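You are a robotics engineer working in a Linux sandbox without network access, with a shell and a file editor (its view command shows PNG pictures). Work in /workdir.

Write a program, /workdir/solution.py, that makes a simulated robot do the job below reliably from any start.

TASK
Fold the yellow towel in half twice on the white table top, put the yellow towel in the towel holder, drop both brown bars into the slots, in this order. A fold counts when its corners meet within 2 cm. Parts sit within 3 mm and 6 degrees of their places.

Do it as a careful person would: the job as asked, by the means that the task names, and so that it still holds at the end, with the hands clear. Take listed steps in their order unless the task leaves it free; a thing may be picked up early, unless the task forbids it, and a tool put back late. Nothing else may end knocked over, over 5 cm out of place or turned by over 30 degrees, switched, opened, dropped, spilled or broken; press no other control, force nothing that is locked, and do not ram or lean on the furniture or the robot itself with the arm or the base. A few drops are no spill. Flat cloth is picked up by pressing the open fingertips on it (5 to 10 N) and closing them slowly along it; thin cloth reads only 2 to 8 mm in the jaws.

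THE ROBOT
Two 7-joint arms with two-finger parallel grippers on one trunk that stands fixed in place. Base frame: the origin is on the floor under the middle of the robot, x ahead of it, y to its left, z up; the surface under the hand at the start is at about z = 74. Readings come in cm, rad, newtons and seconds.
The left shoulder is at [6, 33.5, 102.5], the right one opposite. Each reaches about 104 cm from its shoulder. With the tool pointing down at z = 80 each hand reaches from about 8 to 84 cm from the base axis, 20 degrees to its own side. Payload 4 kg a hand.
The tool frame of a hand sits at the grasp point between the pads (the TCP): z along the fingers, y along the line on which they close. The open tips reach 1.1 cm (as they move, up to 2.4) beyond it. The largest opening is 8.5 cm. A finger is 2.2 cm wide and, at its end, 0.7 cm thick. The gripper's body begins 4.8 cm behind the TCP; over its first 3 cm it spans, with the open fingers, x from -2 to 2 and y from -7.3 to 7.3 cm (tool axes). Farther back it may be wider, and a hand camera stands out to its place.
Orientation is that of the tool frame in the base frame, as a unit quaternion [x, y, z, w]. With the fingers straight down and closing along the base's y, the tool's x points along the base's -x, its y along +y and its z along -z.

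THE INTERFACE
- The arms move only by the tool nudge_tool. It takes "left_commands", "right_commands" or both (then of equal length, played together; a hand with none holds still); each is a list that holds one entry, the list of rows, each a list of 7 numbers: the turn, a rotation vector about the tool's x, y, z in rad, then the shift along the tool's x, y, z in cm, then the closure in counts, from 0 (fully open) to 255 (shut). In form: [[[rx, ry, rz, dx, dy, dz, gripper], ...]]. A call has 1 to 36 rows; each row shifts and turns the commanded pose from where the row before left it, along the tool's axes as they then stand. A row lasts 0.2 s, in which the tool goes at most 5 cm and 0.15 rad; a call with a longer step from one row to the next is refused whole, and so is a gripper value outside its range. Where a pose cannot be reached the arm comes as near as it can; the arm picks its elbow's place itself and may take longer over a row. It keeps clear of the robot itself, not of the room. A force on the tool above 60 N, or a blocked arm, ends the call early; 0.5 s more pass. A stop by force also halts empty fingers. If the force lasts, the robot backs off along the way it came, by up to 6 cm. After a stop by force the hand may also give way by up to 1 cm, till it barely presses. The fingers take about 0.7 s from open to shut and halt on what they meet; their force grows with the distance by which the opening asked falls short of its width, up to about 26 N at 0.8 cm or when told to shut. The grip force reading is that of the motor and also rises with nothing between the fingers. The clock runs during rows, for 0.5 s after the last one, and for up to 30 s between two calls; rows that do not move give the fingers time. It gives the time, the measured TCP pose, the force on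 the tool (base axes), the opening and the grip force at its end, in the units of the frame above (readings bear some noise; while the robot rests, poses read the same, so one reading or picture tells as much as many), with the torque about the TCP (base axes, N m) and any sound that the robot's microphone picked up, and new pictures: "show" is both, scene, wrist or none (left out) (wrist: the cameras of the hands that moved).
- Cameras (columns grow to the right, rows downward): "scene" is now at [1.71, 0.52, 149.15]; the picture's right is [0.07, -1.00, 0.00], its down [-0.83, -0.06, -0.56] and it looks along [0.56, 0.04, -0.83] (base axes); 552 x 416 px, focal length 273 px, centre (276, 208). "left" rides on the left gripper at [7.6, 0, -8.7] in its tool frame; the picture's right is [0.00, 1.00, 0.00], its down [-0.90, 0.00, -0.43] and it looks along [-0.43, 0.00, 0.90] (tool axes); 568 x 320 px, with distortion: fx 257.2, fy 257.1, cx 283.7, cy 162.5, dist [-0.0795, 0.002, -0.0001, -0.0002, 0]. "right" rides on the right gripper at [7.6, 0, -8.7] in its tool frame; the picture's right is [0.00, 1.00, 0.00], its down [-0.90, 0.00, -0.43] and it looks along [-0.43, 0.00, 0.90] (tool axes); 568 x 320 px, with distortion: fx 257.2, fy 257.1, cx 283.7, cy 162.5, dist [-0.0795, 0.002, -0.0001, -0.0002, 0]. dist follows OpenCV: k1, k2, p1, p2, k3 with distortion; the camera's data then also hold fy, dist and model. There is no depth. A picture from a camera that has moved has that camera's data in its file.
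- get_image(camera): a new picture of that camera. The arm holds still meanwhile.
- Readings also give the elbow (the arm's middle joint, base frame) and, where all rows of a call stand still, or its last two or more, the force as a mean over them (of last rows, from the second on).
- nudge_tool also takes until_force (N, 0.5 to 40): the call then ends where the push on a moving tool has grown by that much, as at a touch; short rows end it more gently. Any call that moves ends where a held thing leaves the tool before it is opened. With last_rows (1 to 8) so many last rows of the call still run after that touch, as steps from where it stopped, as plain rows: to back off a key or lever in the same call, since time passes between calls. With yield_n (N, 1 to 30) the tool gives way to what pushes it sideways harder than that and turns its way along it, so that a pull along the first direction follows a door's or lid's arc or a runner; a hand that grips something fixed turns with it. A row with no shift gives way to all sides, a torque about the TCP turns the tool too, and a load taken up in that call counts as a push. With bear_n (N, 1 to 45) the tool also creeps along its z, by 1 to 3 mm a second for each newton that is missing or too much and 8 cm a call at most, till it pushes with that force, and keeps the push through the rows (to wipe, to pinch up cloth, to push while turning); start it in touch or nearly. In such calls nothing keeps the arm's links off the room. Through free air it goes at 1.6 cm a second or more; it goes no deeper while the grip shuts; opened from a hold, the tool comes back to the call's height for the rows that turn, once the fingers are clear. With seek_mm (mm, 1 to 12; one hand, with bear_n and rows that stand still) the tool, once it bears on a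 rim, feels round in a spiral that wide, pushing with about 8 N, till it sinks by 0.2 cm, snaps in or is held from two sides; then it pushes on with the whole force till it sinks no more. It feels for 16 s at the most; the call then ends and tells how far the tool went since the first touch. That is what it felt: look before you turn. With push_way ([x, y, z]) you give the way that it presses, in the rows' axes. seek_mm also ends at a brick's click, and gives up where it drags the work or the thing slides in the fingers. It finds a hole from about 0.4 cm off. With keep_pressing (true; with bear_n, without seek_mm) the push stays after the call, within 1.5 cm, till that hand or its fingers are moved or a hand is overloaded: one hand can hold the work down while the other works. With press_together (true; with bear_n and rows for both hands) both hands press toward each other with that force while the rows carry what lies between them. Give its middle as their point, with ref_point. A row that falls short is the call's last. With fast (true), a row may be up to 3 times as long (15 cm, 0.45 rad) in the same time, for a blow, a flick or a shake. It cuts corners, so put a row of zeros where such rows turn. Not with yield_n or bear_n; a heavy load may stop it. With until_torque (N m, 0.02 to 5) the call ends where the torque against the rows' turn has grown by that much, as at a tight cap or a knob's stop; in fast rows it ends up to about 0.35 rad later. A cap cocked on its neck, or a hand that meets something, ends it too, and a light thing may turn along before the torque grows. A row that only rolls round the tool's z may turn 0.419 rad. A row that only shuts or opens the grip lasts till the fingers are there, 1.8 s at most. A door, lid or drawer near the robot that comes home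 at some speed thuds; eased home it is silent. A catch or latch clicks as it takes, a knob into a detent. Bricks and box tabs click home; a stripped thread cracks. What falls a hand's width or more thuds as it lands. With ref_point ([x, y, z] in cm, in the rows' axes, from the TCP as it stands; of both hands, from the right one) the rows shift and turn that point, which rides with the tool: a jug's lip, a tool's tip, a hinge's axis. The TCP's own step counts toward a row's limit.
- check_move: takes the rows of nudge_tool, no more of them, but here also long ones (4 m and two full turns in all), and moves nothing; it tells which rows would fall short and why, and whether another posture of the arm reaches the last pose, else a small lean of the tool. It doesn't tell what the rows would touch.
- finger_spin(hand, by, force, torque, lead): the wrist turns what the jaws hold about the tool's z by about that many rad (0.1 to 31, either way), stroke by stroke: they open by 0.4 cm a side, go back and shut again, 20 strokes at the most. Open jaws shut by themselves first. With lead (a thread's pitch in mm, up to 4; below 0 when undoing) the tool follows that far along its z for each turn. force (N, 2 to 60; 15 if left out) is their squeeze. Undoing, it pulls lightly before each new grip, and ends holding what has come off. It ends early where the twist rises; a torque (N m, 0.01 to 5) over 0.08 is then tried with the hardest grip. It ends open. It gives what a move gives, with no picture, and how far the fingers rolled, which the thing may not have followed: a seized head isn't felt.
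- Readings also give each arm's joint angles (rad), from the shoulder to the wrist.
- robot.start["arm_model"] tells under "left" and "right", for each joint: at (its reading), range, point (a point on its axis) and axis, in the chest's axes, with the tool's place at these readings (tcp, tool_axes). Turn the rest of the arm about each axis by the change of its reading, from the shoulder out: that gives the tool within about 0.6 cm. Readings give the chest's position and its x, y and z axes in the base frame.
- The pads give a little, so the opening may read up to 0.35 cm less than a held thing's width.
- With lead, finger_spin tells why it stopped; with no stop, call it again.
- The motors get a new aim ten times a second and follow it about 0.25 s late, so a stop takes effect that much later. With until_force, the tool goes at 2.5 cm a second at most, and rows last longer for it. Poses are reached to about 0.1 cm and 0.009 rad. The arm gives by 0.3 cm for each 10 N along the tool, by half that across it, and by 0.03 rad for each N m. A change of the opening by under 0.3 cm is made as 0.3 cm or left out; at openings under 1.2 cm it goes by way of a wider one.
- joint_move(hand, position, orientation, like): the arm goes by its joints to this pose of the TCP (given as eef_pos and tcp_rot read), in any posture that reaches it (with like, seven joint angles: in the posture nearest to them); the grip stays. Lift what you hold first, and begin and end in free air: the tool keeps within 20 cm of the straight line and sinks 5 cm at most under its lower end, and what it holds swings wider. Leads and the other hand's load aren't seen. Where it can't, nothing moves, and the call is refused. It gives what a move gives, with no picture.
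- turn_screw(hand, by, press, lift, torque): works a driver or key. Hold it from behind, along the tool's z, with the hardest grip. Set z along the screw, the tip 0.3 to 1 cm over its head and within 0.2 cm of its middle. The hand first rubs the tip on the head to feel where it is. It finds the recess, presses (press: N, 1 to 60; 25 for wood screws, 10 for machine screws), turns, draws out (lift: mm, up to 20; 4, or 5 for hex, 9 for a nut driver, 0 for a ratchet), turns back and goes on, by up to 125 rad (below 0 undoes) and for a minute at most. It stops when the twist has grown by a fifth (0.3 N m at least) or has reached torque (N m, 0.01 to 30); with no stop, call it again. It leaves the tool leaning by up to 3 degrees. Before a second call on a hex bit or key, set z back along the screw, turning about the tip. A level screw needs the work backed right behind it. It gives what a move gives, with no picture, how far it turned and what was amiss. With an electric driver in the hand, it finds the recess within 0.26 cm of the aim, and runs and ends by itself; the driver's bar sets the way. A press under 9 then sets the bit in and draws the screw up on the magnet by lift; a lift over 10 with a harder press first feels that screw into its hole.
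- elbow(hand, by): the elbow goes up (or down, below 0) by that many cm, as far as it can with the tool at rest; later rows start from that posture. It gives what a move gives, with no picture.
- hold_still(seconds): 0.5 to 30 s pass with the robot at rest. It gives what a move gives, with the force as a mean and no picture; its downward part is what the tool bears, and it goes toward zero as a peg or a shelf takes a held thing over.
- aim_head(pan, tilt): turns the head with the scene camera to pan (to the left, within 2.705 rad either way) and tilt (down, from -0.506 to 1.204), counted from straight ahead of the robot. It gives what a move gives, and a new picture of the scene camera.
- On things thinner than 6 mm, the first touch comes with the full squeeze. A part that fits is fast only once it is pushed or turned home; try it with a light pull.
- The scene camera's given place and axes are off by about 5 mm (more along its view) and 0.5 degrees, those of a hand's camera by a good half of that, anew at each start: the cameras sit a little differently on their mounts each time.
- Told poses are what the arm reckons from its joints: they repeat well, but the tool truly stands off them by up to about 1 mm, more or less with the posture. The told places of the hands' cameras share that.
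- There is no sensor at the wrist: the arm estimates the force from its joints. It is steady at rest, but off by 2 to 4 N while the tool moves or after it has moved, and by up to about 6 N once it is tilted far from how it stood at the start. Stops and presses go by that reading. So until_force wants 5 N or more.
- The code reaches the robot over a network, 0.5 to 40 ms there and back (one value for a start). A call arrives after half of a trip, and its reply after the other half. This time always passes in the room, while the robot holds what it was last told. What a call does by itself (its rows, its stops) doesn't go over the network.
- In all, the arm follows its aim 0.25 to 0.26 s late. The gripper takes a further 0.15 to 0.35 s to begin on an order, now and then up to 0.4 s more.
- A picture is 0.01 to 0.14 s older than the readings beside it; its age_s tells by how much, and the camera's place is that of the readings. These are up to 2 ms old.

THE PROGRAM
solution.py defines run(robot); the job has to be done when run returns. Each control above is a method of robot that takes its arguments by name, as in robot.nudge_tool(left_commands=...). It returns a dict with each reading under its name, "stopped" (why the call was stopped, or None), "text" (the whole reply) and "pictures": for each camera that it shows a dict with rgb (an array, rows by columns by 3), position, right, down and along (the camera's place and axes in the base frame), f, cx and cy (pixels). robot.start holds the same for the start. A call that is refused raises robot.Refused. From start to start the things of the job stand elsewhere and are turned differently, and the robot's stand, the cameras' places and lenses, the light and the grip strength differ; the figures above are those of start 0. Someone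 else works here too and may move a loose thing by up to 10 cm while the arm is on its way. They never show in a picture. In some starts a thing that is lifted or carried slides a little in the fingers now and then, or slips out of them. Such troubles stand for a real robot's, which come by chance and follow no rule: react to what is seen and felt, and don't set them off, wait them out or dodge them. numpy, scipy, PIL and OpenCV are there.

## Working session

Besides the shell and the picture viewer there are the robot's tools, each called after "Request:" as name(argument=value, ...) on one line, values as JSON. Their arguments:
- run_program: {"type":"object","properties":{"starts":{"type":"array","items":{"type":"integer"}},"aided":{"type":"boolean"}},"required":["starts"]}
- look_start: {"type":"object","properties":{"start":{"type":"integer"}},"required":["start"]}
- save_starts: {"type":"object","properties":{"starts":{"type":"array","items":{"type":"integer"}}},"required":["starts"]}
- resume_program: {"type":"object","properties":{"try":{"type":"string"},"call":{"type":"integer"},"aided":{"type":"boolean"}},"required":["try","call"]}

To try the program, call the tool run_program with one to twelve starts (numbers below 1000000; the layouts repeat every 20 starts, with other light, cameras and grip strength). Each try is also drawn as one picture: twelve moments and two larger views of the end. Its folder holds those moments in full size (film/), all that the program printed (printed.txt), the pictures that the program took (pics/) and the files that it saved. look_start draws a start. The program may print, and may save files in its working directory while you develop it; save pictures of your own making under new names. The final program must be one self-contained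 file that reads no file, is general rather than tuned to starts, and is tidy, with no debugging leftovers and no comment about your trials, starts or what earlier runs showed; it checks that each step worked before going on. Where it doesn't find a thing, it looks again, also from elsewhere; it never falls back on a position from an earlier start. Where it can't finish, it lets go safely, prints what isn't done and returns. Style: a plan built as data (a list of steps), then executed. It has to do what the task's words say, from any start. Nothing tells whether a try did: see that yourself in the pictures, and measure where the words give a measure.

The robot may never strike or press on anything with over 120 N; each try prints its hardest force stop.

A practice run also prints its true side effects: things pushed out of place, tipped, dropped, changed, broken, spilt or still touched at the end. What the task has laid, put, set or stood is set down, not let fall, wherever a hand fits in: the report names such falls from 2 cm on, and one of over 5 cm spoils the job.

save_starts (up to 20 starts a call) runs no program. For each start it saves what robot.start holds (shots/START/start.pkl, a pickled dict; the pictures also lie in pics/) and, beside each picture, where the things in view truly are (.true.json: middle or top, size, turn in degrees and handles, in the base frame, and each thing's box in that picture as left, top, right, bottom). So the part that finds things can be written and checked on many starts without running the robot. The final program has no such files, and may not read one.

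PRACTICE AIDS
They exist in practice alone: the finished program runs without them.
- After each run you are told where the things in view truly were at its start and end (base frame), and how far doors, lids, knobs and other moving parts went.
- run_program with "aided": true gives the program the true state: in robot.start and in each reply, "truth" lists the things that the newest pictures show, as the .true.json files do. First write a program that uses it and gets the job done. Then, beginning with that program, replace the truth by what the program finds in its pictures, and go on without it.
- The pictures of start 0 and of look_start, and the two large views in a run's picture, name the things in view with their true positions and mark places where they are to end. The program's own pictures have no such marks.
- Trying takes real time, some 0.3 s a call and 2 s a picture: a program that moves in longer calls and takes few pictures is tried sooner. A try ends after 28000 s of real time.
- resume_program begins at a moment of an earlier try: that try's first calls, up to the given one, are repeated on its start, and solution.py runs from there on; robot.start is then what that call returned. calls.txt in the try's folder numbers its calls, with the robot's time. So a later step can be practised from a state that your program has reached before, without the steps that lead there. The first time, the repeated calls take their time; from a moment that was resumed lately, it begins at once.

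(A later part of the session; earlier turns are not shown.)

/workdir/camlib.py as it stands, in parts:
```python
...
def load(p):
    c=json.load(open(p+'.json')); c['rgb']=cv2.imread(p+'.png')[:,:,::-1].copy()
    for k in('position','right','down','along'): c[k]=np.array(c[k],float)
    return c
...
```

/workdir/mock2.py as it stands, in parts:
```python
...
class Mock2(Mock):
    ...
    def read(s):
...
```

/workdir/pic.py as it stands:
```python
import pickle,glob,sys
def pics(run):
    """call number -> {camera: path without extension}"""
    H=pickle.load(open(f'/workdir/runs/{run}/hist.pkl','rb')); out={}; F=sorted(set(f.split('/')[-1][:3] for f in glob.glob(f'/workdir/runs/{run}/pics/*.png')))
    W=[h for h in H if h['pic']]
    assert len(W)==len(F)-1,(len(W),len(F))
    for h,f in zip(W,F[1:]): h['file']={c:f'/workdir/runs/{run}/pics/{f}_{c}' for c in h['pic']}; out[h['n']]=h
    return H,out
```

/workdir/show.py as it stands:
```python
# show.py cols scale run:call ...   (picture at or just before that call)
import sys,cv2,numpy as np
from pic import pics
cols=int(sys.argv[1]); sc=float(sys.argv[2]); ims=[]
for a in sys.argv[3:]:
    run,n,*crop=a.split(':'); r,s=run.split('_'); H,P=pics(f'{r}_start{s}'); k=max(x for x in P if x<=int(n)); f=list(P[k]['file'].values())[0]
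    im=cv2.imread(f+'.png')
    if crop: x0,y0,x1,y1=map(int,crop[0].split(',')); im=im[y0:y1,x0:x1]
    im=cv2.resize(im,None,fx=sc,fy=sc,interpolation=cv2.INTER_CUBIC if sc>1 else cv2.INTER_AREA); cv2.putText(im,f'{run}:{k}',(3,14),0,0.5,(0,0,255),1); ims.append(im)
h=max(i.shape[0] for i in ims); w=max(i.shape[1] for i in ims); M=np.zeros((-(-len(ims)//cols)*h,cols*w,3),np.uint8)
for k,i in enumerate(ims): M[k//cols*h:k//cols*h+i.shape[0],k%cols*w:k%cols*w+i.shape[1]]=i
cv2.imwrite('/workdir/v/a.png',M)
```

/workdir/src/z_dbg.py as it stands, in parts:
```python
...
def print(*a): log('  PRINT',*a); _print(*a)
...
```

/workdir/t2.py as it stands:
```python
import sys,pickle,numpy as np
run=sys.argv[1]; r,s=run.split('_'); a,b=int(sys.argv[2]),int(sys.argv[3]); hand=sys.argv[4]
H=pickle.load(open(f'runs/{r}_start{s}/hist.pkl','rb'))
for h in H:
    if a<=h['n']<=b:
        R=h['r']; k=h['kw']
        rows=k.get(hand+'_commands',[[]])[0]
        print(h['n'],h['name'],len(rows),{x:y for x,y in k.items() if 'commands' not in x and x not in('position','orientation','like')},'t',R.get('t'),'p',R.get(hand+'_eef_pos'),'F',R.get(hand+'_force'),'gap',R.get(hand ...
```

```bash
cd /workdir && grep -n "^def " exp.py | tr '\n' ' '; python3 - <<'E'
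import re
s=open('/workdir/exp.py').read()
for n in ['pinch5','lift4','lay5','rise','hold','edge','lay6','hands','tp','P']:
    for m in re.finditer(r'^def %s\(.*?(?=^\S)'%n,s,re.S|re.M): print(m.group(0))
E
ls -ld --time-style=full-iso runs/01[2-5]_start0 runs/01[2-5]_start19 runs/015_start3; nproc
```

```text
4:def transport(b,v,side,way,goal,floor,tag,drag): 17:def run(robot): 21:def job(robot): drwxr-xr-x 4 agent agent 4096 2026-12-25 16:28:32.759491240 +0000 runs/012_start0
drwxr-xr-x 4 agent agent 4096 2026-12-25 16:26:45.823486128 +0000 runs/012_start19
drwxr-xr-x 4 agent agent 4096 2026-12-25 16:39:35.951522945 +0000 runs/013_start0
drwxr-xr-x 4 agent agent 4096 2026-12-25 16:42:59.111532658 +0000 runs/013_start19
drwxr-xr-x 4 agent agent 4096 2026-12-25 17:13:43.759620843 +0000 runs/014_start0
drwxr-xr-x 4 agent agent 4096 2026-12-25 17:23:28.371648791 +0000 runs/014_start19
drwxr-xr-x 4 agent agent 4096 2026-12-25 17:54:37.039738125 +0000 runs/015_start0
drwxr-xr-x 4 agent agent 4096 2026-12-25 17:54:57.467739102 +0000 runs/015_start19
drwxr-xr-x 4 agent agent 4096 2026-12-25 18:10:48.451784565 +0000 runs/015_start3
2
```

```bash
cd /workdir && for s in 0 3 7 14; do echo "=== $s"; grep -v "^$" runs/013_start$s/log.txt | cut -c1-190 | head -22; done
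```

```text
=== 0
(4.3, 0.3) [59.  35.5 77. ]
seat l:[70.  13.5 95. ] g8.51 e26/20 r:[ 50.  -18.5  95. ] g8.51 e-38/-28
closed l:[73.6 -1.8 74.3] g0.33 e16/19 r:[46.9 -1.4 74.2] g0.24 e-24/-28 | [74.7 17.3 74.1] d[[-1.6,-38.4,0.0],[-31.1,-35.6,0.0],[-30.0,-1.6,0.0]] M47.3 top75.9
F1 lift l:[73.1 -1.5 97.2] g0.29 e20/21 r:[46.9 -1.3 97.6] g0.24 e-27/-30 | [73.7 -1.5 77.6] d[[0.3,-0.4,0.0],[-29.2,1.3,1.2],[-29.8,1.3,2.6]] M30.3 top98.6
F1 over l:[39.6 18.2 97.9] g0.29 e31/3 r:[39.5 -8.1 97.9] g0.24 e-37/-41
F1 laid l:[66.1 18.3 74.6] g0.29 e26/6 r:[66.2 -8.  74.8] g0.24 e-26/-55 | [46.5 18.7 74.3] d[[0.8,0.7,-0.2],[1.5,-29.0,-0.2],[2.4,-29.9,-0.1]] M30.6 top76.1
F1 up l:[66.  18.2 84.7] g3.56 e27/8 r:[66.1 -7.9 84.8] g3.52 e-24/-56
seat l:[66.5 13.  92.9] g8.47 e27/20 r:[47.5 -3.  93. ] g8.51 e-34/-63 | [46.5 18.7 74.3] d[[0.8,0.7,-0.2],[1.5,-29.0,-0.2],[2.4,-29.9,-0.1]] M30.6 top76.1
closed l:[66.7  5.5 74.2] g0.92 e22/20 r:[49.4  4.5 74.2] g0.4 e-26/-64 | [46.7 16.5 74.2] d[[0.8,1.1,-0.1],[1.1,-24.8,-0.1],[1.7,-25.4,0.0]] M26.5 top76.0
F2 lift l:[66.5  5.6 91.3] g0.73 e22/20 r:[49.3  4.2 91.5] g0.4 e-26/-64 | [47.1  4.8 79.7] d[[0.6,-1.0,-1.8],[0.4,-1.3,-1.7],[0.7,-1.4,-1.6]] M2.2 top93.1
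     right hand out of reach, approached as far as the arm can: row 12 (row 12: the arm would meet the other arm; short by 1.2 cm and 0.0 rad)
F2 over l:[66.2 17.3 92.1] g0.73 e32/26 r:[49.1 15.7 92. ] g0.4 e-14/-65
F2 laid l:[66.2  0.9 75.1] g0.35 e15/22 r:[48.9  1.  74.9] g0.44 e-35/-65 | [47.2 13.1 74.6] d[[0.7,1.5,-0.1],[0.4,1.1,-0.3],[0.7,0.5,-0.5]] M1.7 top77.6
F2 up l:[66.1  0.9 84.6] g3.52 e15/22 r:[48.9  0.9 84.7] g3.56 e-36/-65 | [47.1 13.1 74.6] d[[0.9,1.4,-0.1],[0.6,1.1,-0.3],[0.8,0.4,-0.5]] M1.7 top77.6
   width [14.3 14.7 15.4 15.7]
bear l:[66.  -0.1 73.8] g5.28 e17/23 r:[48.3  0.5 74. ] g5.24 e-31/-62
closed l:[66.1  1.8 74.2] g0.48 e15/20 r:[48.6  2.6 74.7] g0.4 e-33/-63 | [47.5 12.8 74.6] d[[1.1,1.8,-0.2],[0.8,1.5,-0.3],[0.9,0.9,-0.5]] M2.1 top77.7
T1 lift l:[66.   2.2 92.4] g0.33 e20/23 r:[48.3  2.6 92.5] g0.4 e-28/-62 | [46.6  3.9 82.3] d[[1.1,-1.3,-2.3],[-0.1,-1.8,-2.1],[0.8,-1.9,-3.2]] M3.8 top95.3
T1 over l:[66.3 18.8 92.9] g0.33 e29/28 r:[48.7 18.9 93. ] g0.4 e-17/-66
T1 laid l:[66.4  2.8 74.8] g0.33 e17/29 r:[48.9  2.8 75. ] g0.4 e-33/-63 | [47.1 13.  74.7] d[[1.1,1.9,-0.2],[0.0,1.6,-0.5],[0.6,1.7,-0.6]] M2.2 top77.7
T1 up l:[66.4  2.8 84.8] g4.0 e16/29 r:[48.8  2.7 84.9] g4.0 e-34/-64 | [47.  13.  74.7] d[[1.0,1.8,-0.2],[-0.1,1.6,-0.5],[0.5,1.6,-0.6]] M2.1 top77.2
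   width [13.  14.6 14.6 14.8]
=== 3
(3.9, 0.45) [54.  40.5 77. ]
seat l:[70.8 19.2 95. ] g8.52 e29/21 r:[ 50.8 -12.8  95. ] g8.52 e-35/-28
closed l:[73.9  6.5 74.2] g0.28 e21/17 r:[48.1  2.1 74.4] g0.24 e-22/-30 | [72.5 25.2 74.1] d[[5.1,-37.1,0.0],[-24.3,-40.1,0.0],[-29.4,-6.1,0.0]] M46.9 top75.6
F1 lift l:[73.6  6.6 97.5] g0.24 e24/17 r:[47.9  1.6 97.4] g0.24 e-25/-32 | [74.7  8.5 78.3] d[[0.0,-2.9,0.3],[-29.0,-7.5,0.8],[-29.0,-6.4,0.9]] M30.0 top98.9
F1 over l:[34.7 23.1 97.9] g0.24 e33/1 r:[34.6 -3.1 98.1] g0.24 e-33/-40
F1 laid l:[61.  23.3 74.6] g0.24 e29/5 r:[61.1 -3.  74.7] g0.24 e-26/-54 | [42.  24.6 74.1] d[[1.8,0.2,0.0],[1.4,-29.5,0.0],[1.4,-29.9,0.2]] M30.1 top75.8
F1 up l:[61.1 23.2 84.7] g3.48 e30/5 r:[61.  -3.2 84.7] g3.52 e-25/-53
seat l:[61.4 18.  93. ] g8.52 e33/21 r:[42.5  2.  93. ] g8.52 e-29/-62 | [41.9 24.7 74.1] d[[1.8,0.2,0.0],[1.5,-29.5,0.0],[1.5,-30.0,0.2]] M30.2 top76.5
closed l:[61.8 10.7 74.2] g0.32 e27/21 r:[44.7 10.1 74.5] g0.76 e-21/-63 | [41.9 22.9 74.1] d[[1.9,0.2,0.0],[1.6,-26.2,0.0],[1.6,-26.6,0.2]] M26.8 top76.9
F2 lift l:[61.7 10.8 91.6] g0.32 e28/20 r:[44.7  9.9 91.5] g0.44 e-21/-63 | [42.6  9.8 78.7] d[[2.3,0.4,-0.9],[1.0,-0.1,-0.8],[0.8,-0.3,-0.7]] M2.5 top93.6
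F2 over l:[61.1 26.1 92. ] g0.32 e38/22 r:[44.  26.  91.9] g0.44 e-6/-38
F2 laid l:[61.1  5.9 74.7] g0.32 e19/19 r:[43.9  6.  75.1] g0.52 e-24/-34 | [41.7 18.6 74.3] d[[2.2,0.6,0.2],[0.9,0.2,0.0],[0.9,-0.1,-0.2]] M2.3 top77.2
F2 up l:[61.1  5.8 84.7] g3.52 e20/18 r:[43.9  6.  84.8] g3.56 e-27/-35 | [41.6 18.7 74.2] d[[2.2,0.3,0.3],[0.9,0.0,0.1],[0.9,-0.4,-0.1]] M2.2 top76.9
   width [14.7 14.2 14.6 14.9]
bear l:[60.2  6.5 73.9] g4.84 e22/19 r:[42.7  5.6 73.9] g4.88 e-21/-33
closed l:[60.1  8.3 74.3] g0.4 e18/15 r:[42.7  7.5 74.3] g1.0 e-25/-35 | [42.  18.7 74.3] d[[2.3,0.3,0.1],[0.5,0.0,0.0],[0.5,-0.4,-0.2]] M2.3 top77.9
T1 lift l:[60.   8.5 92.5] g0.36 e27/21 r:[42.5  7.4 92.6] g1.0 e-22/-34 | [42.5  9.4 81. ] d[[8.8,-1.7,-4.2],[6.5,-2.4,-5.0],[1.4,-2.2,-1.8]] M9.9 top95.8
T1 over l:[61.4 23.9 93. ] g0.36 e32/17 r:[43.7 23.8 93. ] g1.0 e-11/-39
T1 laid l:[61.2  7.7 74.7] g0.36 e20/18 r:[43.7  7.8 74.8] g1.0 e-22/-34 | [44.1 19.7 74.2] d[[10.2,4.2,0.0],[8.0,5.2,-0.1],[1.2,0.9,-0.1]] M11.0 top78.0
T1 up l:[61.2  7.7 84.9] g3.96 e21/19 r:[43.7  7.8 84.8] g4.0 e-25/-36 | [44.1 19.9 74.2] d[[10.2,4.0,0.1],[8.0,5.0,-0.1],[1.2,0.7,-0.1]] M11.0 top78.0
   width [14.  14.7 19.4 18.5]
gave up
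=== 7
(3.9, 0.3) [54.  25.5 77. ]
seat l:[63.7  4.5 95. ] g8.5 e22/19 r:[ 43.7 -27.5  95. ] g8.5 e-44/-27
closed l:[ 67.1 -11.1  74.3] g0.23 e11/19 r:[ 40.7 -10.   74.2] g0.23 e-29/-27 | [69.7  7.9 74.1] d[[-2.0,-38.1,0.0],[-31.5,-36.6,0.0],[-30.0,1.3,0.0]] M48.3 top75.6
F1 lift l:[ 66.8 -10.9  97.4] g0.23 e16/21 r:[ 40.6 -10.1  97.7] g0.23 e-35/-27 | [ 68.6 -10.3  77.9] d[[-0.4,-0.2,0.0],[-29.8,0.2,0.5],[-29.9,0.4,0.4]] M29.9 top99.1
F1 over l:[34.5  8.  98. ] g0.23 e29/3 r:[ 34.6 -18.1  98. ] g0.23 e-47/-45
F1 laid l:[61.   8.1 74.5] g0.23 e21/7 r:[ 61.  -18.   74.6] g0.23 e-40/-58 | [41.6 10.1 74.2] d[[0.7,0.0,-0.1],[0.3,-29.7,-0.1],[-0.1,-30.0,0.1]] M30.0 top76.0
F1 up l:[61.1  8.  84.7] g3.51 e22/8 r:[ 61.1 -18.   84.7] g3.55 e-39/-59
seat l:[61.5  3.  93.1] g8.5 e23/21 r:[ 42.4 -13.   93. ] g8.5 e-44/-70 | [41.6 10.1 74.2] d[[0.7,0.0,-0.1],[0.4,-29.7,-0.1],[0.0,-30.0,0.1]] M30.0 top75.3
closed l:[60.9 -5.  74.2] g0.35 e16/22 r:[43.6 -4.8 74.3] g0.39 e-35/-68 | [41.6  8.4 74.2] d[[0.7,0.1,-0.1],[0.2,-26.3,-0.1],[-0.1,-26.6,0.1]] M26.7 top76.0
F2 lift l:[60.6 -4.8 91.4] g0.35 e16/22 r:[43.5 -4.9 91.8] g0.35 e-36/-69 | [40.9 -4.4 78.6] d[[0.6,-0.1,-0.2],[0.6,-1.5,-0.3],[0.1,-1.7,0.0]] M1.7 top93.2
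F2 over l:[61.1 11.1 92. ] g0.35 e28/20 r:[43.8 11.1 91.9] g0.35 e-20/-69
F2 laid l:[61.  -9.2 74.7] g0.35 e9/18 r:[44.  -9.  74.8] g0.43 e-46/-71 | [41.8  4.4 74.6] d[[0.5,0.0,-0.2],[0.5,-0.3,-0.4],[0.0,-1.0,-0.5]] M1.2 top76.2
F2 up l:[61.  -9.1 84.7] g3.55 e9/18 r:[44.  -8.9 84.6] g3.51 e-46/-71 | [41.8  4.5 74.6] d[[0.5,-0.1,-0.2],[0.5,-0.4,-0.4],[0.0,-1.1,-0.5]] M1.2 top75.6
   width [14.7 13.6 14.3 14.6]
bear l:[61.2 -8.8 73.9] g4.88 e11/19 r:[43.4 -8.5 74. ] g4.84 e-40/-67
closed l:[61.1 -7.1 74.3] g0.35 e9/17 r:[43.6 -6.8 74.4] g0.9 e-43/-69 | [42.3  4.3 74.7] d[[0.4,0.3,-0.3],[0.2,-0.1,-0.5],[-0.2,-0.7,-0.6]] M1.2 top76.9
T1 lift l:[61.1 -6.8 92.4] g0.35 e15/19 r:[43.4 -6.7 92.7] g0.86 e-38/-66 | [42.3 -5.5 81.1] d[[-0.4,-0.3,-0.2],[0.0,-1.4,-1.4],[-0.4,-1.7,-1.4]] M2.2 top94.8
T1 over l:[61.2  8.9 93.1] g0.35 e21/14 r:[43.7  8.8 92.8] g0.86 e-28/-69
T1 laid l:[61.2 -7.2 74.7] g0.39 e10/15 r:[43.7 -7.2 74.9] g0.86 e-43/-67 | [42.8  4.6 74.7] d[[-0.5,0.1,-0.2],[-0.3,0.8,-0.4],[-0.7,0.7,-0.6]] M1.2 top78.7
T1 up l:[61.2 -7.2 84.6] g4.02 e10/16 r:[43.7 -7.3 84.9] g4.06 e-44/-68 | [42.6  4.7 74.7] d[[-0.3,0.0,-0.2],[-0.1,0.8,-0.4],[-0.5,0.6,-0.6]] M1.0 top75.9
   width [13.7 14.3 14.5 13.7]
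bear l:[61.2 -7.7 73.9] g4.8 e12/18 r:[43.6 -7.4 74. ] g4.88 e-39/-65
=== 14
(4.7, 0.45) [49.  35.5 77. ]
seat l:[65.  13.9 95. ] g8.52 e28/20 r:[ 45.  -18.2  95. ] g8.52 e-39/-28
closed l:[68.3 -3.  74.2] g0.32 e16/21 r:[42.1  0.7 74.2] g0.32 e-22/-29 | [72.6 15.7 74.1] d[[-5.6,-37.8,0.0],[-34.8,-33.3,0.0],[-29.7,4.0,0.0]] M48.2 top75.5
F1 lift l:[68.1 -2.7 97.2] g0.29 e19/21 r:[41.9  0.6 97.7] g0.29 e-27/-29 | [69.7 -2.9 77.9] d[[-0.3,-0.2,0.0],[-29.5,3.5,0.4],[-29.6,3.7,0.4]] M29.8 top98.9
F1 over l:[32.1 18.  97.9] g0.29 e33/1 r:[32.1 -8.1 98. ] g0.29 e-38/-42
F1 laid l:[58.5 18.3 74.7] g0.29 e27/6 r:[58.5 -8.2 74.6] g0.29 e-32/-57 | [39.1 20.1 74.2] d[[0.4,0.1,-0.1],[0.3,-29.5,-0.1],[-0.1,-30.0,0.1]] M30.1 top75.9
F1 up l:[58.6 18.4 84.8] g3.48 e27/6 r:[58.5 -8.1 84.7] g3.48 e-32/-57
seat l:[58.9 13.  93. ] g8.52 e31/22 r:[40.  -3.  92.9] g8.52 e-34/-67 | [39.1 20.1 74.2] d[[0.4,0.0,-0.1],[0.3,-29.5,-0.1],[-0.1,-30.0,0.1]] M30.0 top75.2
closed l:[58.2  5.  74.2] g0.36 e24/22 r:[41.   5.3 74.3] g0.48 e-25/-66 | [39.3 18.6 74.2] d[[0.4,0.1,-0.1],[-0.1,-26.3,-0.1],[-0.4,-26.7,0.1]] M26.8 top76.0
F2 lift l:[58.   5.1 91.4] g0.36 e25/22 r:[40.9  5.1 91.6] g0.48 e-26/-66 | [38.6  5.1 78.5] d[[0.5,-0.1,-0.5],[0.6,-0.4,-0.4],[0.1,-0.6,-0.3]] M0.8 top93.1
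F2 over l:[58.6 21.1 92.2] g0.36 e35/20 r:[41.4 21.1 92. ] g0.48 e-9/-67
F2 laid l:[58.5  0.8 74.7] g0.36 e16/19 r:[41.4  0.9 74.7] g0.53 e-35/-68 | [39.4 14.4 74.6] d[[0.4,0.1,-0.2],[0.4,-0.4,-0.4],[-0.1,-0.9,-0.5]] M1.2 top76.2
F2 up l:[58.5  0.8 84.8] g3.48 e17/20 r:[41.4  0.8 84.7] g3.52 e-36/-68 | [39.4 14.5 74.6] d[[0.3,0.0,-0.2],[0.4,-0.5,-0.4],[-0.1,-1.1,-0.5]] M1.2 top75.5
   width [14.9 13.8 14.4 14.9]
bear l:[58.5  1.5 73.7] g5.64 e19/20 r:[40.9  1.6 73.8] g5.71 e-30/-65
closed l:[58.6  3.6 74.2] g0.55 e15/16 r:[41.   3.9 74.3] g0.84 e-35/-68 | [39.2 14.3 74.6] d[[0.1,0.0,-0.2],[0.1,-0.6,-0.4],[-0.3,-1.1,-0.5]] M1.2 top76.8
T1 lift l:[58.5  3.9 92.6] g0.32 e24/21 r:[40.9  3.9 92.7] g0.79 e-28/-65 | [39.1  5.9 82.5] d[[0.3,-3.0,-0.1],[0.1,-3.7,0.1],[-0.6,-4.1,-0.6]] M4.2 top95.4
T1 over l:[58.9 18.9 93. ] g0.29 e29/17 r:[41.3 18.9 93. ] g0.79 e-18/-68
T1 laid l:[58.7  2.8 74.8] g0.32 e17/18 r:[41.2  2.7 74.9] g0.79 e-33/-65 | [39.5 13.3 74.7] d[[-0.3,-0.3,-0.2],[-0.9,-0.7,-0.4],[-1.4,-0.6,-0.6]] M1.6 top77.6
T1 up l:[58.7  2.7 84.9] g4.0 e18/19 r:[41.2  2.8 84.9] g4.0 e-34/-66 | [39.3 13.4 74.7] d[[-0.2,-0.2,-0.2],[-0.8,-0.7,-0.4],[-1.3,-0.7,-0.6]] M1.6 top76.7
   width [13.8 13.1 13.1 13.6]
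bear l:[58.4  2.1 73.7] g5.69 e20/20 r:[40.8  1.7 73.8] g5.69 e-30/-63
```

```bash
cd /workdir && python3 show.py 2 1.3 015_2:36 015_3:36 015_2:46 015_3:46 015_2:58 015_3:61 && python3 t2.py 015_7 28 40 left; python3 t2.py 015_7 61 68 right; python3 -c "import mujoco" 2>&1 | tail -1
```

```text
28 nudge_tool 5 {} t 52.5 p [66.6, -10.48, 77.2] F [0.1, 0.3, 0.6] gap 4.64 gf 0.0  []
29 nudge_tool 8 {'bear_n': 7} t 54.7 p [66.83, -10.55, 76.41] F [-3.0, -0.6, 7.4] gap 4.68 gf 1.5  []
30 nudge_tool 4 {'bear_n': 7} t 56.0 p [67.12, -10.6, 76.41] F [-3.5, 1.5, 5.9] gap 4.64 gf 1.1  []
31 nudge_tool 6 {'bear_n': 7} t 68.5 p [67.23, -10.53, 76.69] F [-0.8, 0.2, 7.3] gap 0.9 gf 4.3  []
32 nudge_tool 3 {'bear_n': 7} t 69.7 p [67.23, -10.53, 76.69] F [-0.8, 0.2, 7.3] gap 0.9 gf 3.8  []
33 nudge_tool 3 {'bear_n': 7} t 70.8 p [67.23, -10.53, 76.69] F [-0.9, 0.2, 7.3] gap 0.9 gf 4.8  []
34 nudge_tool 3 {'bear_n': 7} t 72.0 p [67.23, -10.53, 76.69] F [-0.4, 0.0, 6.3] gap 0.9 gf 4.0  []
35 nudge_tool 10 {} t 73.4 p [67.03, -10.24, 82.58] F [-0.2, 1.2, 0.3] gap 0.0 gf 33.9 stopped in row 3 (left hand): the held thing left the tool;  []
36 nudge_tool 0 {'until_force': 7} t 76.2 p [67.04, -10.23, 82.58] F [-0.2, 1.1, 0.3] gap 0.0 gf 33.6  []
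37 nudge_tool 0 {} t 77.8 p [67.04, -10.23, 82.58] F [-0.2, 1.0, 0.3] gap 0.0 gf 33.8  []
38 nudge_tool 1 {} t 79.1 p [67.04, -10.23, 82.58] F [-0.2, 1.1, 0.4] gap 4.02 gf 0.1  []
39 nudge_tool 8 {} t 81.4 p [67.03, -10.18, 94.17] F [0.1, -0.3, 0.1] gap 4.02 gf 0.0  []
40 nudge_tool 0 {} t 82.1 p [67.03, -10.16, 94.17] F [-0.4, 0.1, 0.0] gap 4.02 gf 0.1  []
61 nudge_tool 4 {'bear_n': 7} t 127.0 p [38.6, -10.52, 76.36] F [1.9, -1.6, 8.2] gap 4.68 gf 0.8  []
62 nudge_tool 6 {'bear_n': 7} t 134.7 p [38.57, -10.5, 76.67] F [2.3, 0.4, 7.3] gap 0.7 gf 4.8  []
63 nudge_tool 3 {'bear_n': 7} t 135.9 p [38.57, -10.5, 76.67] F [2.3, 0.2, 7.1] gap 0.7 gf 4.5  []
64 nudge_tool 3 {'bear_n': 7} t 137.0 p [38.57, -10.5, 76.67] F [2.3, 0.2, 7.3] gap 0.7 gf 5.1  []
65 nudge_tool 3 {'bear_n': 7} t 138.2 p [38.57, -10.5, 76.67] F [2.5, 0.0, 7.3] gap 0.7 gf 4.6  []
66 nudge_tool 10 {} t 139.8 p [38.26, -10.71, 85.84] F [-0.5, -1.0, -0.1] gap 0.0 gf 19.3 stopped in row 5 (right hand): the held thing left the tool; []
67 nudge_tool 0 {'until_force': 7} t 143.9 p [38.26, -10.71, 85.84] F [-0.3, -1.4, 0.0] gap 0.0 gf 20.0  []
68 nudge_tool 0 {} t 145.4 p [38.26, -10.71, 85.83] F [-0.5, -1.2, -0.5] gap 0.0 gf 20.3  []
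```

View /workdir/v/a.png

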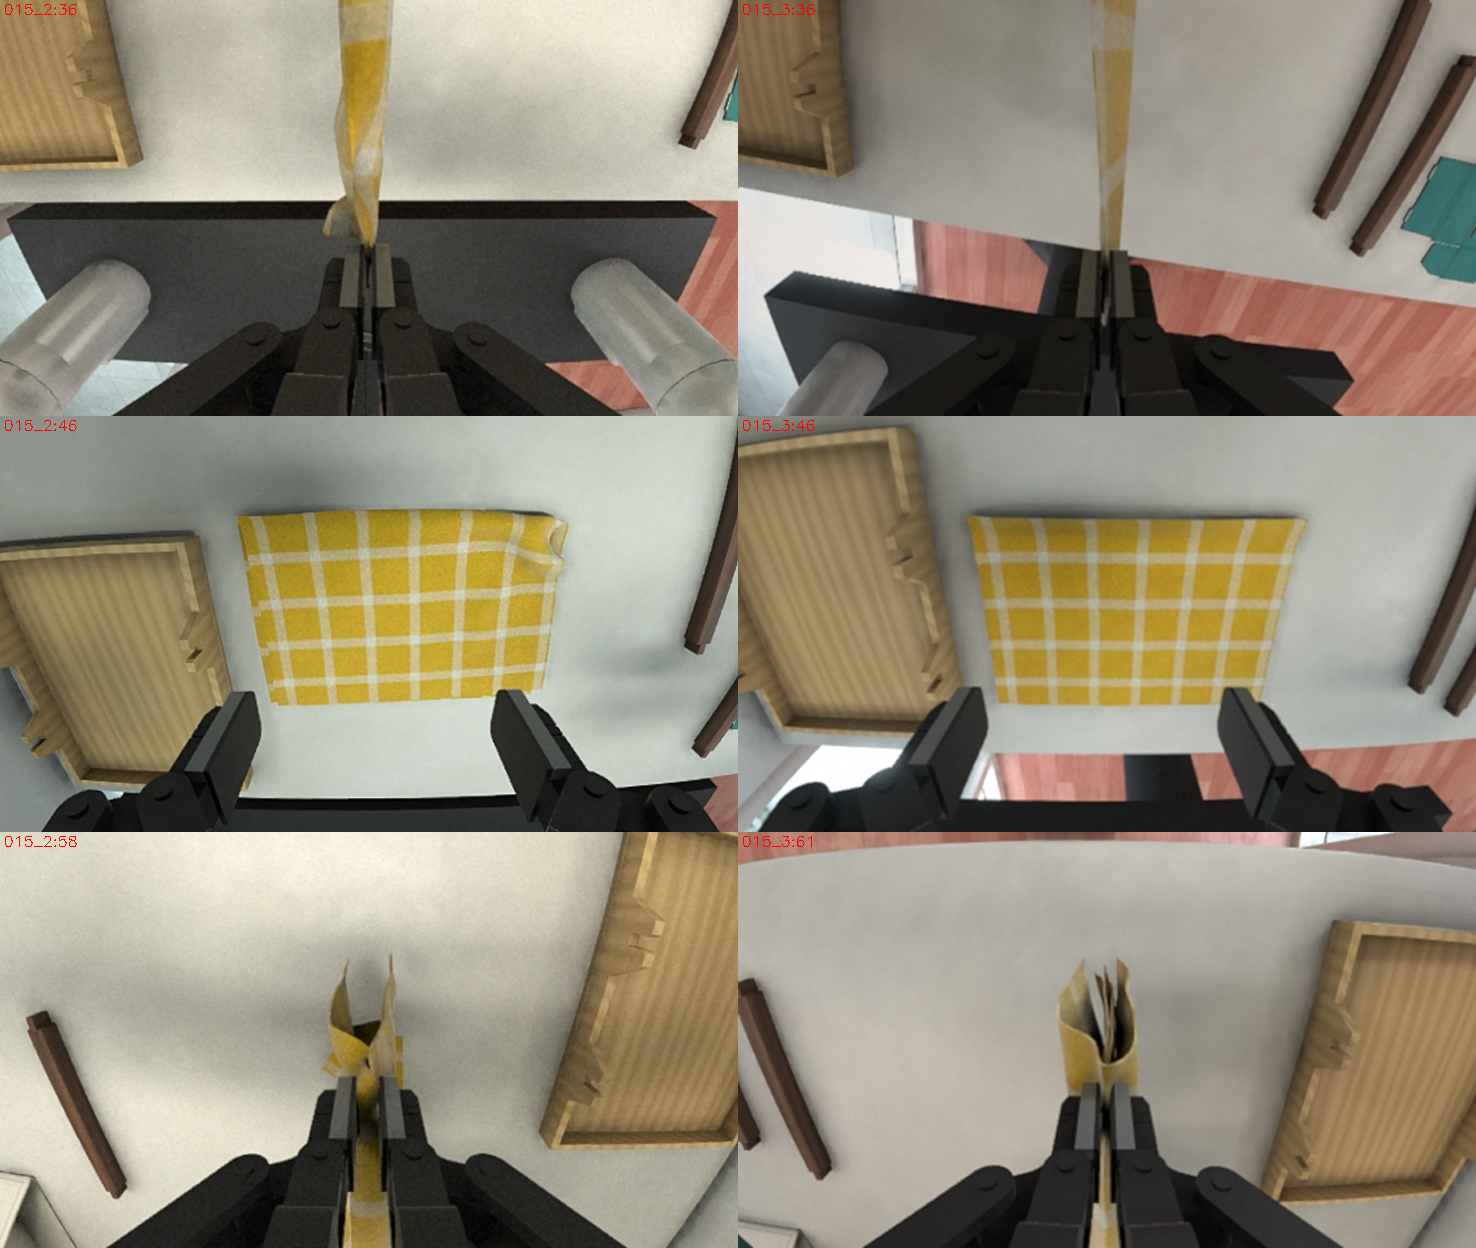

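```bash
cd /workdir && cat > t12.py <<'E'
import sys,pickle,glob,numpy as np
for run in sys.argv[1:]:
  for d in sorted(glob.glob(f'runs/{run}_start*'),key=lambda d:int(d.split('start')[1])):
    try: H=pickle.load(open(d+'/hist.pkl','rb'))
    except Exception as e: print(d,e); continue
    out=[]
    for i,h in enumerate(H):
        k=h['kw']; R=h['r']
        if k.get('bear_n') and 'left_commands' in k and 'right_commands' in k:
            g=[r[6] for r in k['left_commands'][0]]
            if g[-1]>250 and g[0]<250:
                out.append('#%d %4.1fs L%.2f/%2.0f R%.2f/%2.0f'%(h['n'],R['t']-H[i-1]['r']['t'],R['left_finger_gap'],R['left_grasp_force'],R['right_finger_gap'],R['right_grasp_force']))
    if out: print(d[5:].ljust(12),' | '.join(out[:4]))
E
python3 t12.py 014 015; python3 - <<'E'
import pickle
H=pickle.load(open('/workdir/runs/015_start7/hist.pkl','rb'))
for n in (31,32): print([l for l in H[n-1]['r']['text'].split('\n')][:6])
print(H[30]['kw'])
E
grep -n "^def pinch5" -A16 lib*.py | cut -c1-220; ls runs/013_start0
```

```text
014_start2   #34  8.1s L0.29/11 R0.29/ 6 | #52  8.3s L0.35/29 R0.29/10 | #70  4.0s L0.99/28 R0.51/ 6
014_start3   #34  7.9s L0.28/10 R0.24/39 | #52  8.8s L0.44/12 R0.28/17 | #70  3.5s L0.48/26 R0.36/ 5
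014_start5   #34 13.1s L0.25/19 R0.87/42 | #52  7.5s L0.25/23 R0.29/13 | #70  4.0s L0.87/42 R0.25/43
014_start7   #34  8.9s L0.23/17 R0.23/42 | #52  2.8s L0.23/33 R0.31/40 | #70  4.2s L0.35/42 R0.47/ 8
014_start10  #34  8.5s L0.24/32 R0.24/21 | #52  3.6s L0.36/41 R0.36/41 | #70  3.5s L0.40/ 8 R0.76/29
014_start13  #83  7.7s L0.35/ 7 R0.74/ 2 | #104  3.1s L0.35/20 R0.27/14 | #122  3.4s L0.86/17 R0.47/13 | #140  3.5s L0.43/20 R0.62/ 7
014_start14  #34  7.7s L0.29/ 7 R0.32/ 3 | #52  8.1s L0.29/10 R0.43/30 | #70  3.6s L1.08/28 R0.53/ 3
014_start16  #34  7.1s L0.29/ 6 R0.29/13 | #52  3.1s L0.43/17 R0.83/28 | #70  4.1s L0.43/ 4 R1.12/27
014_start17  #34 12.9s L0.28/ 9 R0.28/12 | #52  4.5s L0.40/35 R0.32/31 | #70  3.5s L0.72/24 R0.68/11
014_start18  #34  8.7s L0.27/ 9 R0.27/ 7 | #52  7.7s L0.67/ 3 R0.44/21 | #70  4.0s L1.01/20 R0.67/ 8
014_start19  #34  8.3s L0.29/25 R0.25/26 | #52  9.1s L0.25/28 R0.25/34 | #70  4.0s L0.36/37 R0.29/36
015_start2   #31  8.5s L0.32/ 6 R0.40/10 | #56  5.1s L0.35/29 R0.96/28
015_start3   #31  8.1s L0.28/13 R0.28/ 7 | #56  8.6s L0.36/39 R0.32/ 9 | #81  3.5s L0.36/13 R0.68/ 6
015_start7   #31 12.5s L0.90/ 4 R0.27/17 | #62  7.7s L0.27/42 R0.70/ 5
015_start14  #31  8.3s L0.32/ 6 R0.24/31 | #56  8.2s L0.40/11 R1.08/31
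015_start16  #31  7.7s L0.29/ 7 R0.25/12
015_start18  #31  8.7s L0.27/ 8 R0.27/ 8 | #56 12.5s L0.84/ 2 R0.36/ 7
['t: 68.5', 'left_eef_pos: [67.23, -10.53, 76.69]', 'left_tcp_rot: [0.996, -0.016, 0.083, 0.001]', 'left_force: [-0.8, 0.2, 7.3]', 'left_mean force: [-1.04, 0.45, 7.03]', 'left_torque: [0.18, 0.3, 0.03]']
['t: 69.7', 'left_eef_pos: [67.23, -10.53, 76.69]', 'left_tcp_rot: [0.996, -0.016, 0.083, 0.001]', 'left_force: [-0.8, 0.2, 7.3]', 'left_mean force: [-0.69, 0.11, 6.9]', 'left_torque: [0.18, 0.31, 0.03]']
{'left_commands': [[[0.0, 0.0, 0.0, 0.0, 0.0, 0.0, 138.6], [0.0, 0.0, 0.0, 0.0, 0.0, 0.0, 160.2], [0.0, 0.0, 0.0, 0.0, 0.0, 0.0, 181.8], [0.0, 0.0, 0.0, 0.0, 0.0, 0.0, 203.4], [0.0, 0.0, 0.0, 0.0, 0.0, 0.0, 225.0], [0.0, 0.0, 0.0, 0.0, 0.0, 0.0, 255.0]]], 'right_commands': [[[0.0, 0.0, 0.0, 0.0, 0.0, 0.0, 138.6], [0.0, 0.0, 0.0, 0.0, 0.0, 0.0, 160.2], [0.0, 0.0, 0.0, 0.0, 0.0, 0.0, 181.8], [0.0, 0.0, 0.0, 0.0, 0.0, 0.0, 203.4], [0.0, 0.0, 0.0, 0.0, 0.0, 0.0, 225.0], [0.0, 0.0, 0.0, 0.0, 0.0, 0.0, 255.0]]], 'bear_n': 7}
lib5.py:7:def pinch5(b,c,ang,S,gap,force=7):
lib5.py-8-    P=lambda z:{h:(p-R[:,2]*depth(gap),R,G(gap)) for h,(p,R) in level(c,ang,S,z).items()}
lib5.py-9-    b.move(**P(84)); b.move(**P(75.0),step=2)
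lib5.py-10-    press(b,S,[G(gap)]*8,force)
lib5.py-11-    press(b,S,list(np.linspace(G(gap),G(1.0),int(gap*1.2)+1)[1:])+[255],force,show='wrist')
lib5.py-12-    rep(b,'closed',S)
lib5.py-13-def edgepose(P,R,n,g,h):
lib5.py-14-    Q=Rv(np.cross(-Z,n)*np.arcsin(h/(g+0.7)))@R; j=Q[:,1]*np.sign(Q[:,1]@n)
lib5.py-15-    return P-j*g/2-Q[:,2]*depth(g),Q
lib5.py-16-def edge(b,m,ang,S,n,inner,h,force=7):
lib5.py-17-    g0=inner+0.9; T=level(m+n*inner,ang,S,74.2)
lib5.py-18-    P=lambda z:{k:(*edgepose(up(p,z),R,n,g0,h),G(g0)) for k,(p,R) in T.items()}
lib5.py-19-    b.move(**P(84)); b.move(**P(75.3),step=2,show='wrist')
lib5.py-20-    press(b,S,[G(g0)]*8,force); rep(b,'bear',S)
lib5.py-21-    gs=list(np.linspace(g0,1.3,int((g0-1.3)/0.33)+1)); W={}
lib5.py-22-    for k,(p,R) in T.items():
lib5.py-23-        off=b.pose(k)[0]-edgepose(p,R,n,g0,h)[0]
calls.txt
film
film.png
hist.pkl
log.txt
pics
printed.txt
solution.py
```

```bash
cd /workdir && cat > t13.py <<'E'
import sys,pickle,glob,numpy as np
from scipy.spatial.transform import Rotation as Ro
def tw(h):
    t=[t for t in (h['r'].get('truth') or []) if t['name']=='yellow towel' and 'own_corners' in t]
    return np.array(t[0]['own_corners']) if t else None
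def depth(g): return 2.4-5.715*(1-np.sqrt(1-(g/11.43-0.1045)**2))
def tip(R,hand):
    M=Ro.from_quat(R[hand+'_tcp_rot']).as_matrix(); return np.array(R[hand+'_eef_pos'])+M[:,2]*depth(R[hand+'_finger_gap']),M
for run in sys.argv[1:]:
  for d in sorted(glob.glob(f'runs/{run}_start*'),key=lambda d:int(d.split('start')[1])):
    try: H=pickle.load(open(d+'/hist.pkl','rb'))
    except Exception as e: continue
    for i,h in enumerate(H):
        k=h.get('kw',{}); R=h['r']
        if k.get('bear_n') and 'left_commands' in k and 'right_commands' in k:
            g=[r[6] for r in k['left_commands'][0]]
            if g[-1]>250 and g[0]<250:
                c=[tw(x) for x in H[:i] if tw(x) is not None and x.get('pic')][-1]
                far,near=(c[0]+c[3])/2,(c[1]+c[2])/2; u=(far-near)/np.linalg.norm(far-near); n=np.cross([0,0,1],u)
                R0=H[i-1]['r']; s=d[5:].ljust(12)
                for hand,ref in (('left',far),('right',near)):
                    p,M=tip(R0,hand); p1,_=tip(R,hand)
                    s+=' %s lat %5.2f>%5.2f in %4.2f lean %2.0f g%.2f'%(hand[0],(p-ref)@n,(p1-ref)@n,abs((p-ref)@u),np.degrees(np.arccos(-M[2,2])),R[hand+'_finger_gap'])
                e=[tw(x) for x in H[i+1:] if tw(x) is not None and x.get('pic')]
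                e=[x for x in e if np.ptp(x[:,2])<0.8 and x[:,2].max()<75.5]
                if e: e=e[0]; s+='  far %s near %s'%(np.round((e[3]-e[0])[:2],1),np.round((e[2]-e[1])[:2],1))+' skew %.1f'%(e[1][0]-e[0][0])
                print(s); break
E
python3 t13.py 014 015; python3 - <<'E'
import pickle
H=pickle.load(open('/workdir/runs/013_start0/hist.pkl','rb')); print(type(H),len(H)); print({k:type(v) for k,v in H[5].items()} if isinstance(H[5],dict) else H[5][:2])
E
```

```text
014_start2   l lat -0.08>-0.17 in 1.26 lean  0 g0.29 r lat  0.07> 0.01 in 1.39 lean  0 g0.29  far [ -0.7 -38.2] near [ -0.3 -37.8] skew -29.9
014_start3   l lat -0.22>-0.14 in 0.93 lean  5 g0.28 r lat -0.07>-0.03 in 1.56 lean  0 g0.24  far [  6.4 -37.6] near [  6.8 -37.3] skew -29.4
014_start5   l lat -0.02>-0.05 in 1.33 lean  0 g0.25 r lat -0.71>-0.66 in 1.46 lean  1 g0.87  far [ -0.8 -38. ] near [ -0.3 -37.8] skew -30.0
014_start7   l lat -0.03>-0.17 in 0.88 lean 10 g0.23 r lat  0.19> 0.18 in 1.53 lean  1 g0.23  far [ -2.1 -38.2] near [ -1.6 -37.9] skew -30.0
014_start10  l lat -0.21>-0.17 in 1.57 lean  0 g0.24 r lat  0.04> 0.02 in 1.15 lean  1 g0.24  far [  1.9 -38.1] near [  2.3 -37.6] skew -29.9
014_start13  l lat -0.00>-0.10 in 1.10 lean  6 g0.35 r lat  0.16> 0.14 in 1.29 lean  0 g0.74  far [ -3.7 -38. ] near [ -3.2 -37.7] skew -29.9
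014_start14  l lat -0.18>-0.20 in 1.10 lean  2 g0.29 r lat -0.02> 0.02 in 1.36 lean  0 g0.32  far [ -5.6 -37.7] near [ -5.1 -37.6] skew -29.7
014_start16  l lat -0.05>-0.06 in 1.12 lean  0 g0.29 r lat  0.17> 0.12 in 1.42 lean  0 g0.29  far [ -1.  -38.3] near [ -0.6 -37.5] skew -29.9
014_start17  l lat -0.17>-0.18 in 1.23 lean  0 g0.28 r lat  0.09> 0.07 in 1.34 lean  1 g0.28  far [  7.5 -37.4] near [  7.9 -37.1] skew -29.3
014_start18  l lat -0.10>-0.11 in 1.10 lean  0 g0.27 r lat -0.10>-0.04 in 1.43 lean  0 g0.27  far [ -4.7 -38. ] near [ -4.1 -37.6] skew -29.8
014_start19  l lat -0.20>-0.20 in 0.94 lean  1 g0.29 r lat  0.18> 0.18 in 1.63 lean  1 g0.25  far [  2.  -37.8] near [  2.5 -37.9] skew -29.9
015_start2   l lat  0.25> 0.15 in 1.27 lean  0 g0.32 r lat  0.22> 0.23 in 1.23 lean  0 g0.40  far [0.4 0.8] near [-0.7  1.2] skew 1.8
015_start3   l lat  0.12> 0.12 in 0.85 lean  4 g0.28 r lat  0.17> 0.14 in 1.61 lean  0 g0.28  far [ 0.7 -0.2] near [1.3 0.1] skew -0.2
015_start7   l lat  0.32> 0.39 in 0.85 lean  9 g0.90 r lat  0.45> 0.60 in 1.62 lean  0 g0.27  far [ -1.6 -37.5] near [ -1.1 -32.7] skew -30.0
015_start14  l lat  0.24> 0.16 in 1.26 lean  2 g0.32 r lat  0.27> 0.30 in 1.35 lean  0 g0.24  far [0.5 1. ] near [-0.7  1.4] skew 2.2
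015_start16  l lat  0.29> 0.26 in 1.02 lean  0 g0.29 r lat  0.48> 0.62 in 1.50 lean  0 g0.25  far [0.7 2.3] near [-2.3  2.5] skew 1.9
015_start18  l lat  0.23> 0.15 in 1.16 lean  0 g0.27 r lat  0.19> 0.18 in 1.49 lean  0 g0.27  far [0.3 0.1] near [0.5 0.6] skew 0.0
<class 'list'> 24
('F1 up', {'stopped': None, 't': 52.2, 'left_eef_pos': [66.46, 18.22, 87.08], 'left_tcp_rot': [0.704, 0.705, -0.064, -0.062], 'left_force': [0.0, -0.1, -1.3], 'left_torque': [-0.05, -0.07, -0.05], 'left_finger_gap': 3.56, 'left_grasp_force': 0.0, 'left_joint angles': [0.183, 1.063, -0.12, 0.689, 0.059, 1.566, -1.827], 'left_elbow': [42.2, 26.91, 122.99], 'right_eef_pos': [66.56, -7.94, 87.19], 'right_tcp_rot': [0.705, 0.704, -0.061, -0.064], 'right_force': [-0.2, -0.1, 0.0], 'right_torque': [0.03, 0.12, -0.06], 'right_finger_gap': 3.52, 'right_grasp_force': 0.2, 'right_joint angles': [0.236, 1.281, -0.967, 0.368, 0.817, 1.789, 1.019], 'right_elbow': [45.31, -24.4, 115.0], "left joints allow a turn about the tool's z of": [5.236, -1.396], "right joints allow a turn about the tool's z of": [4.189, -2.094], 'chest position': [-0.02, -0.01, 102.49], 'chest axes': [[1.0, 0.0, 0.0], [0.0, 1.0, 0.0], [0.0, 0.0, 1.0]], 'head pan, tilt': [0.07, 0.974], 'truth': [{'name': 'yellow towel', 'centre': [57.4, 4.6, 74.2], 'corners': [[46.5, 18.7, 74.3], [48.9, -11.2, 74.2], [67.0, -9.7, 74.3], [67.3, 19.7, 75.1]], 'top_z': 76.1, 'own_corners': [[46.5, 18.7, 74.3], [48.9, -11.2, 74.2], [48.0, -10.3, 74.1], [47.3, 19.4, 74.1]], 'lies_open': 0.5}, {'name': 'white table top', 'top': [73.5, -21.5, 74.0], 'size': [146.0, 68.0], 'yaw': 90.0}, {'name': 'towel holder', 'top': [59.0, 35.5, 74.8], 'size': [21.2, 28.2], 'yaw': 90.0}, {'name': 'holder bar', 'centre': [58.5, -27.9, 75.0], 'size': [24.2, 1.8, 2.0], 'yaw':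 -179.0, 'tilt': 0, 'foot_top_z': [74.0, 76.0]}, {'name': 'holder bar', 'centre': [60.3, -37.7, 75.0], 'size': [24.2, 1.8, 2.0], 'yaw': 179.0, 'tilt': 0, 'foot_top_z': [74.0, 76.0]}, {'name': 'towel holder', 'centre': [59.0, 35.5, 77.0], 'size': [23.6, 30.6, 6.0], 'yaw': -90.0, 'tilt': 0, 'foot_top_z': [74.0, 80.0]}, {'name': 'teal mailer left inner wall', 'centre': [53.5, -43.8, 74.1], 'handles': [[53.5, -42.0, 74.1]], 'moves': 'turns', 'axis': [1.0, 0.0, 0.0], 'pivot': [53.5, -46.4, 74.1], 'now': 0.0, 'shut_open': [90.0, 0.0]}, {'name': 'teal mailer left wall top', 'centre': [53.5, -46.7, 74.1], 'moves': 'turns', 'axis': [1.0, 0.0, 0.0], 'pivot': [53.5, -47.1, 74.1], 'now': 0.0, 'shut_open': [90.0, 0.0]}, {'name': 'teal mailer left back ear', 'centre': [61.4, -50.4, 74.1], 'handles': [[61.0, -48.5, 74.1]], 'moves': 'turns', 'axis': [1.0, 0.0, 0.0], 'pivot': [61.6, -52.7, 74.1], 'now': 0.0, 'shut_open': [90.0, 0.0]}]})
```

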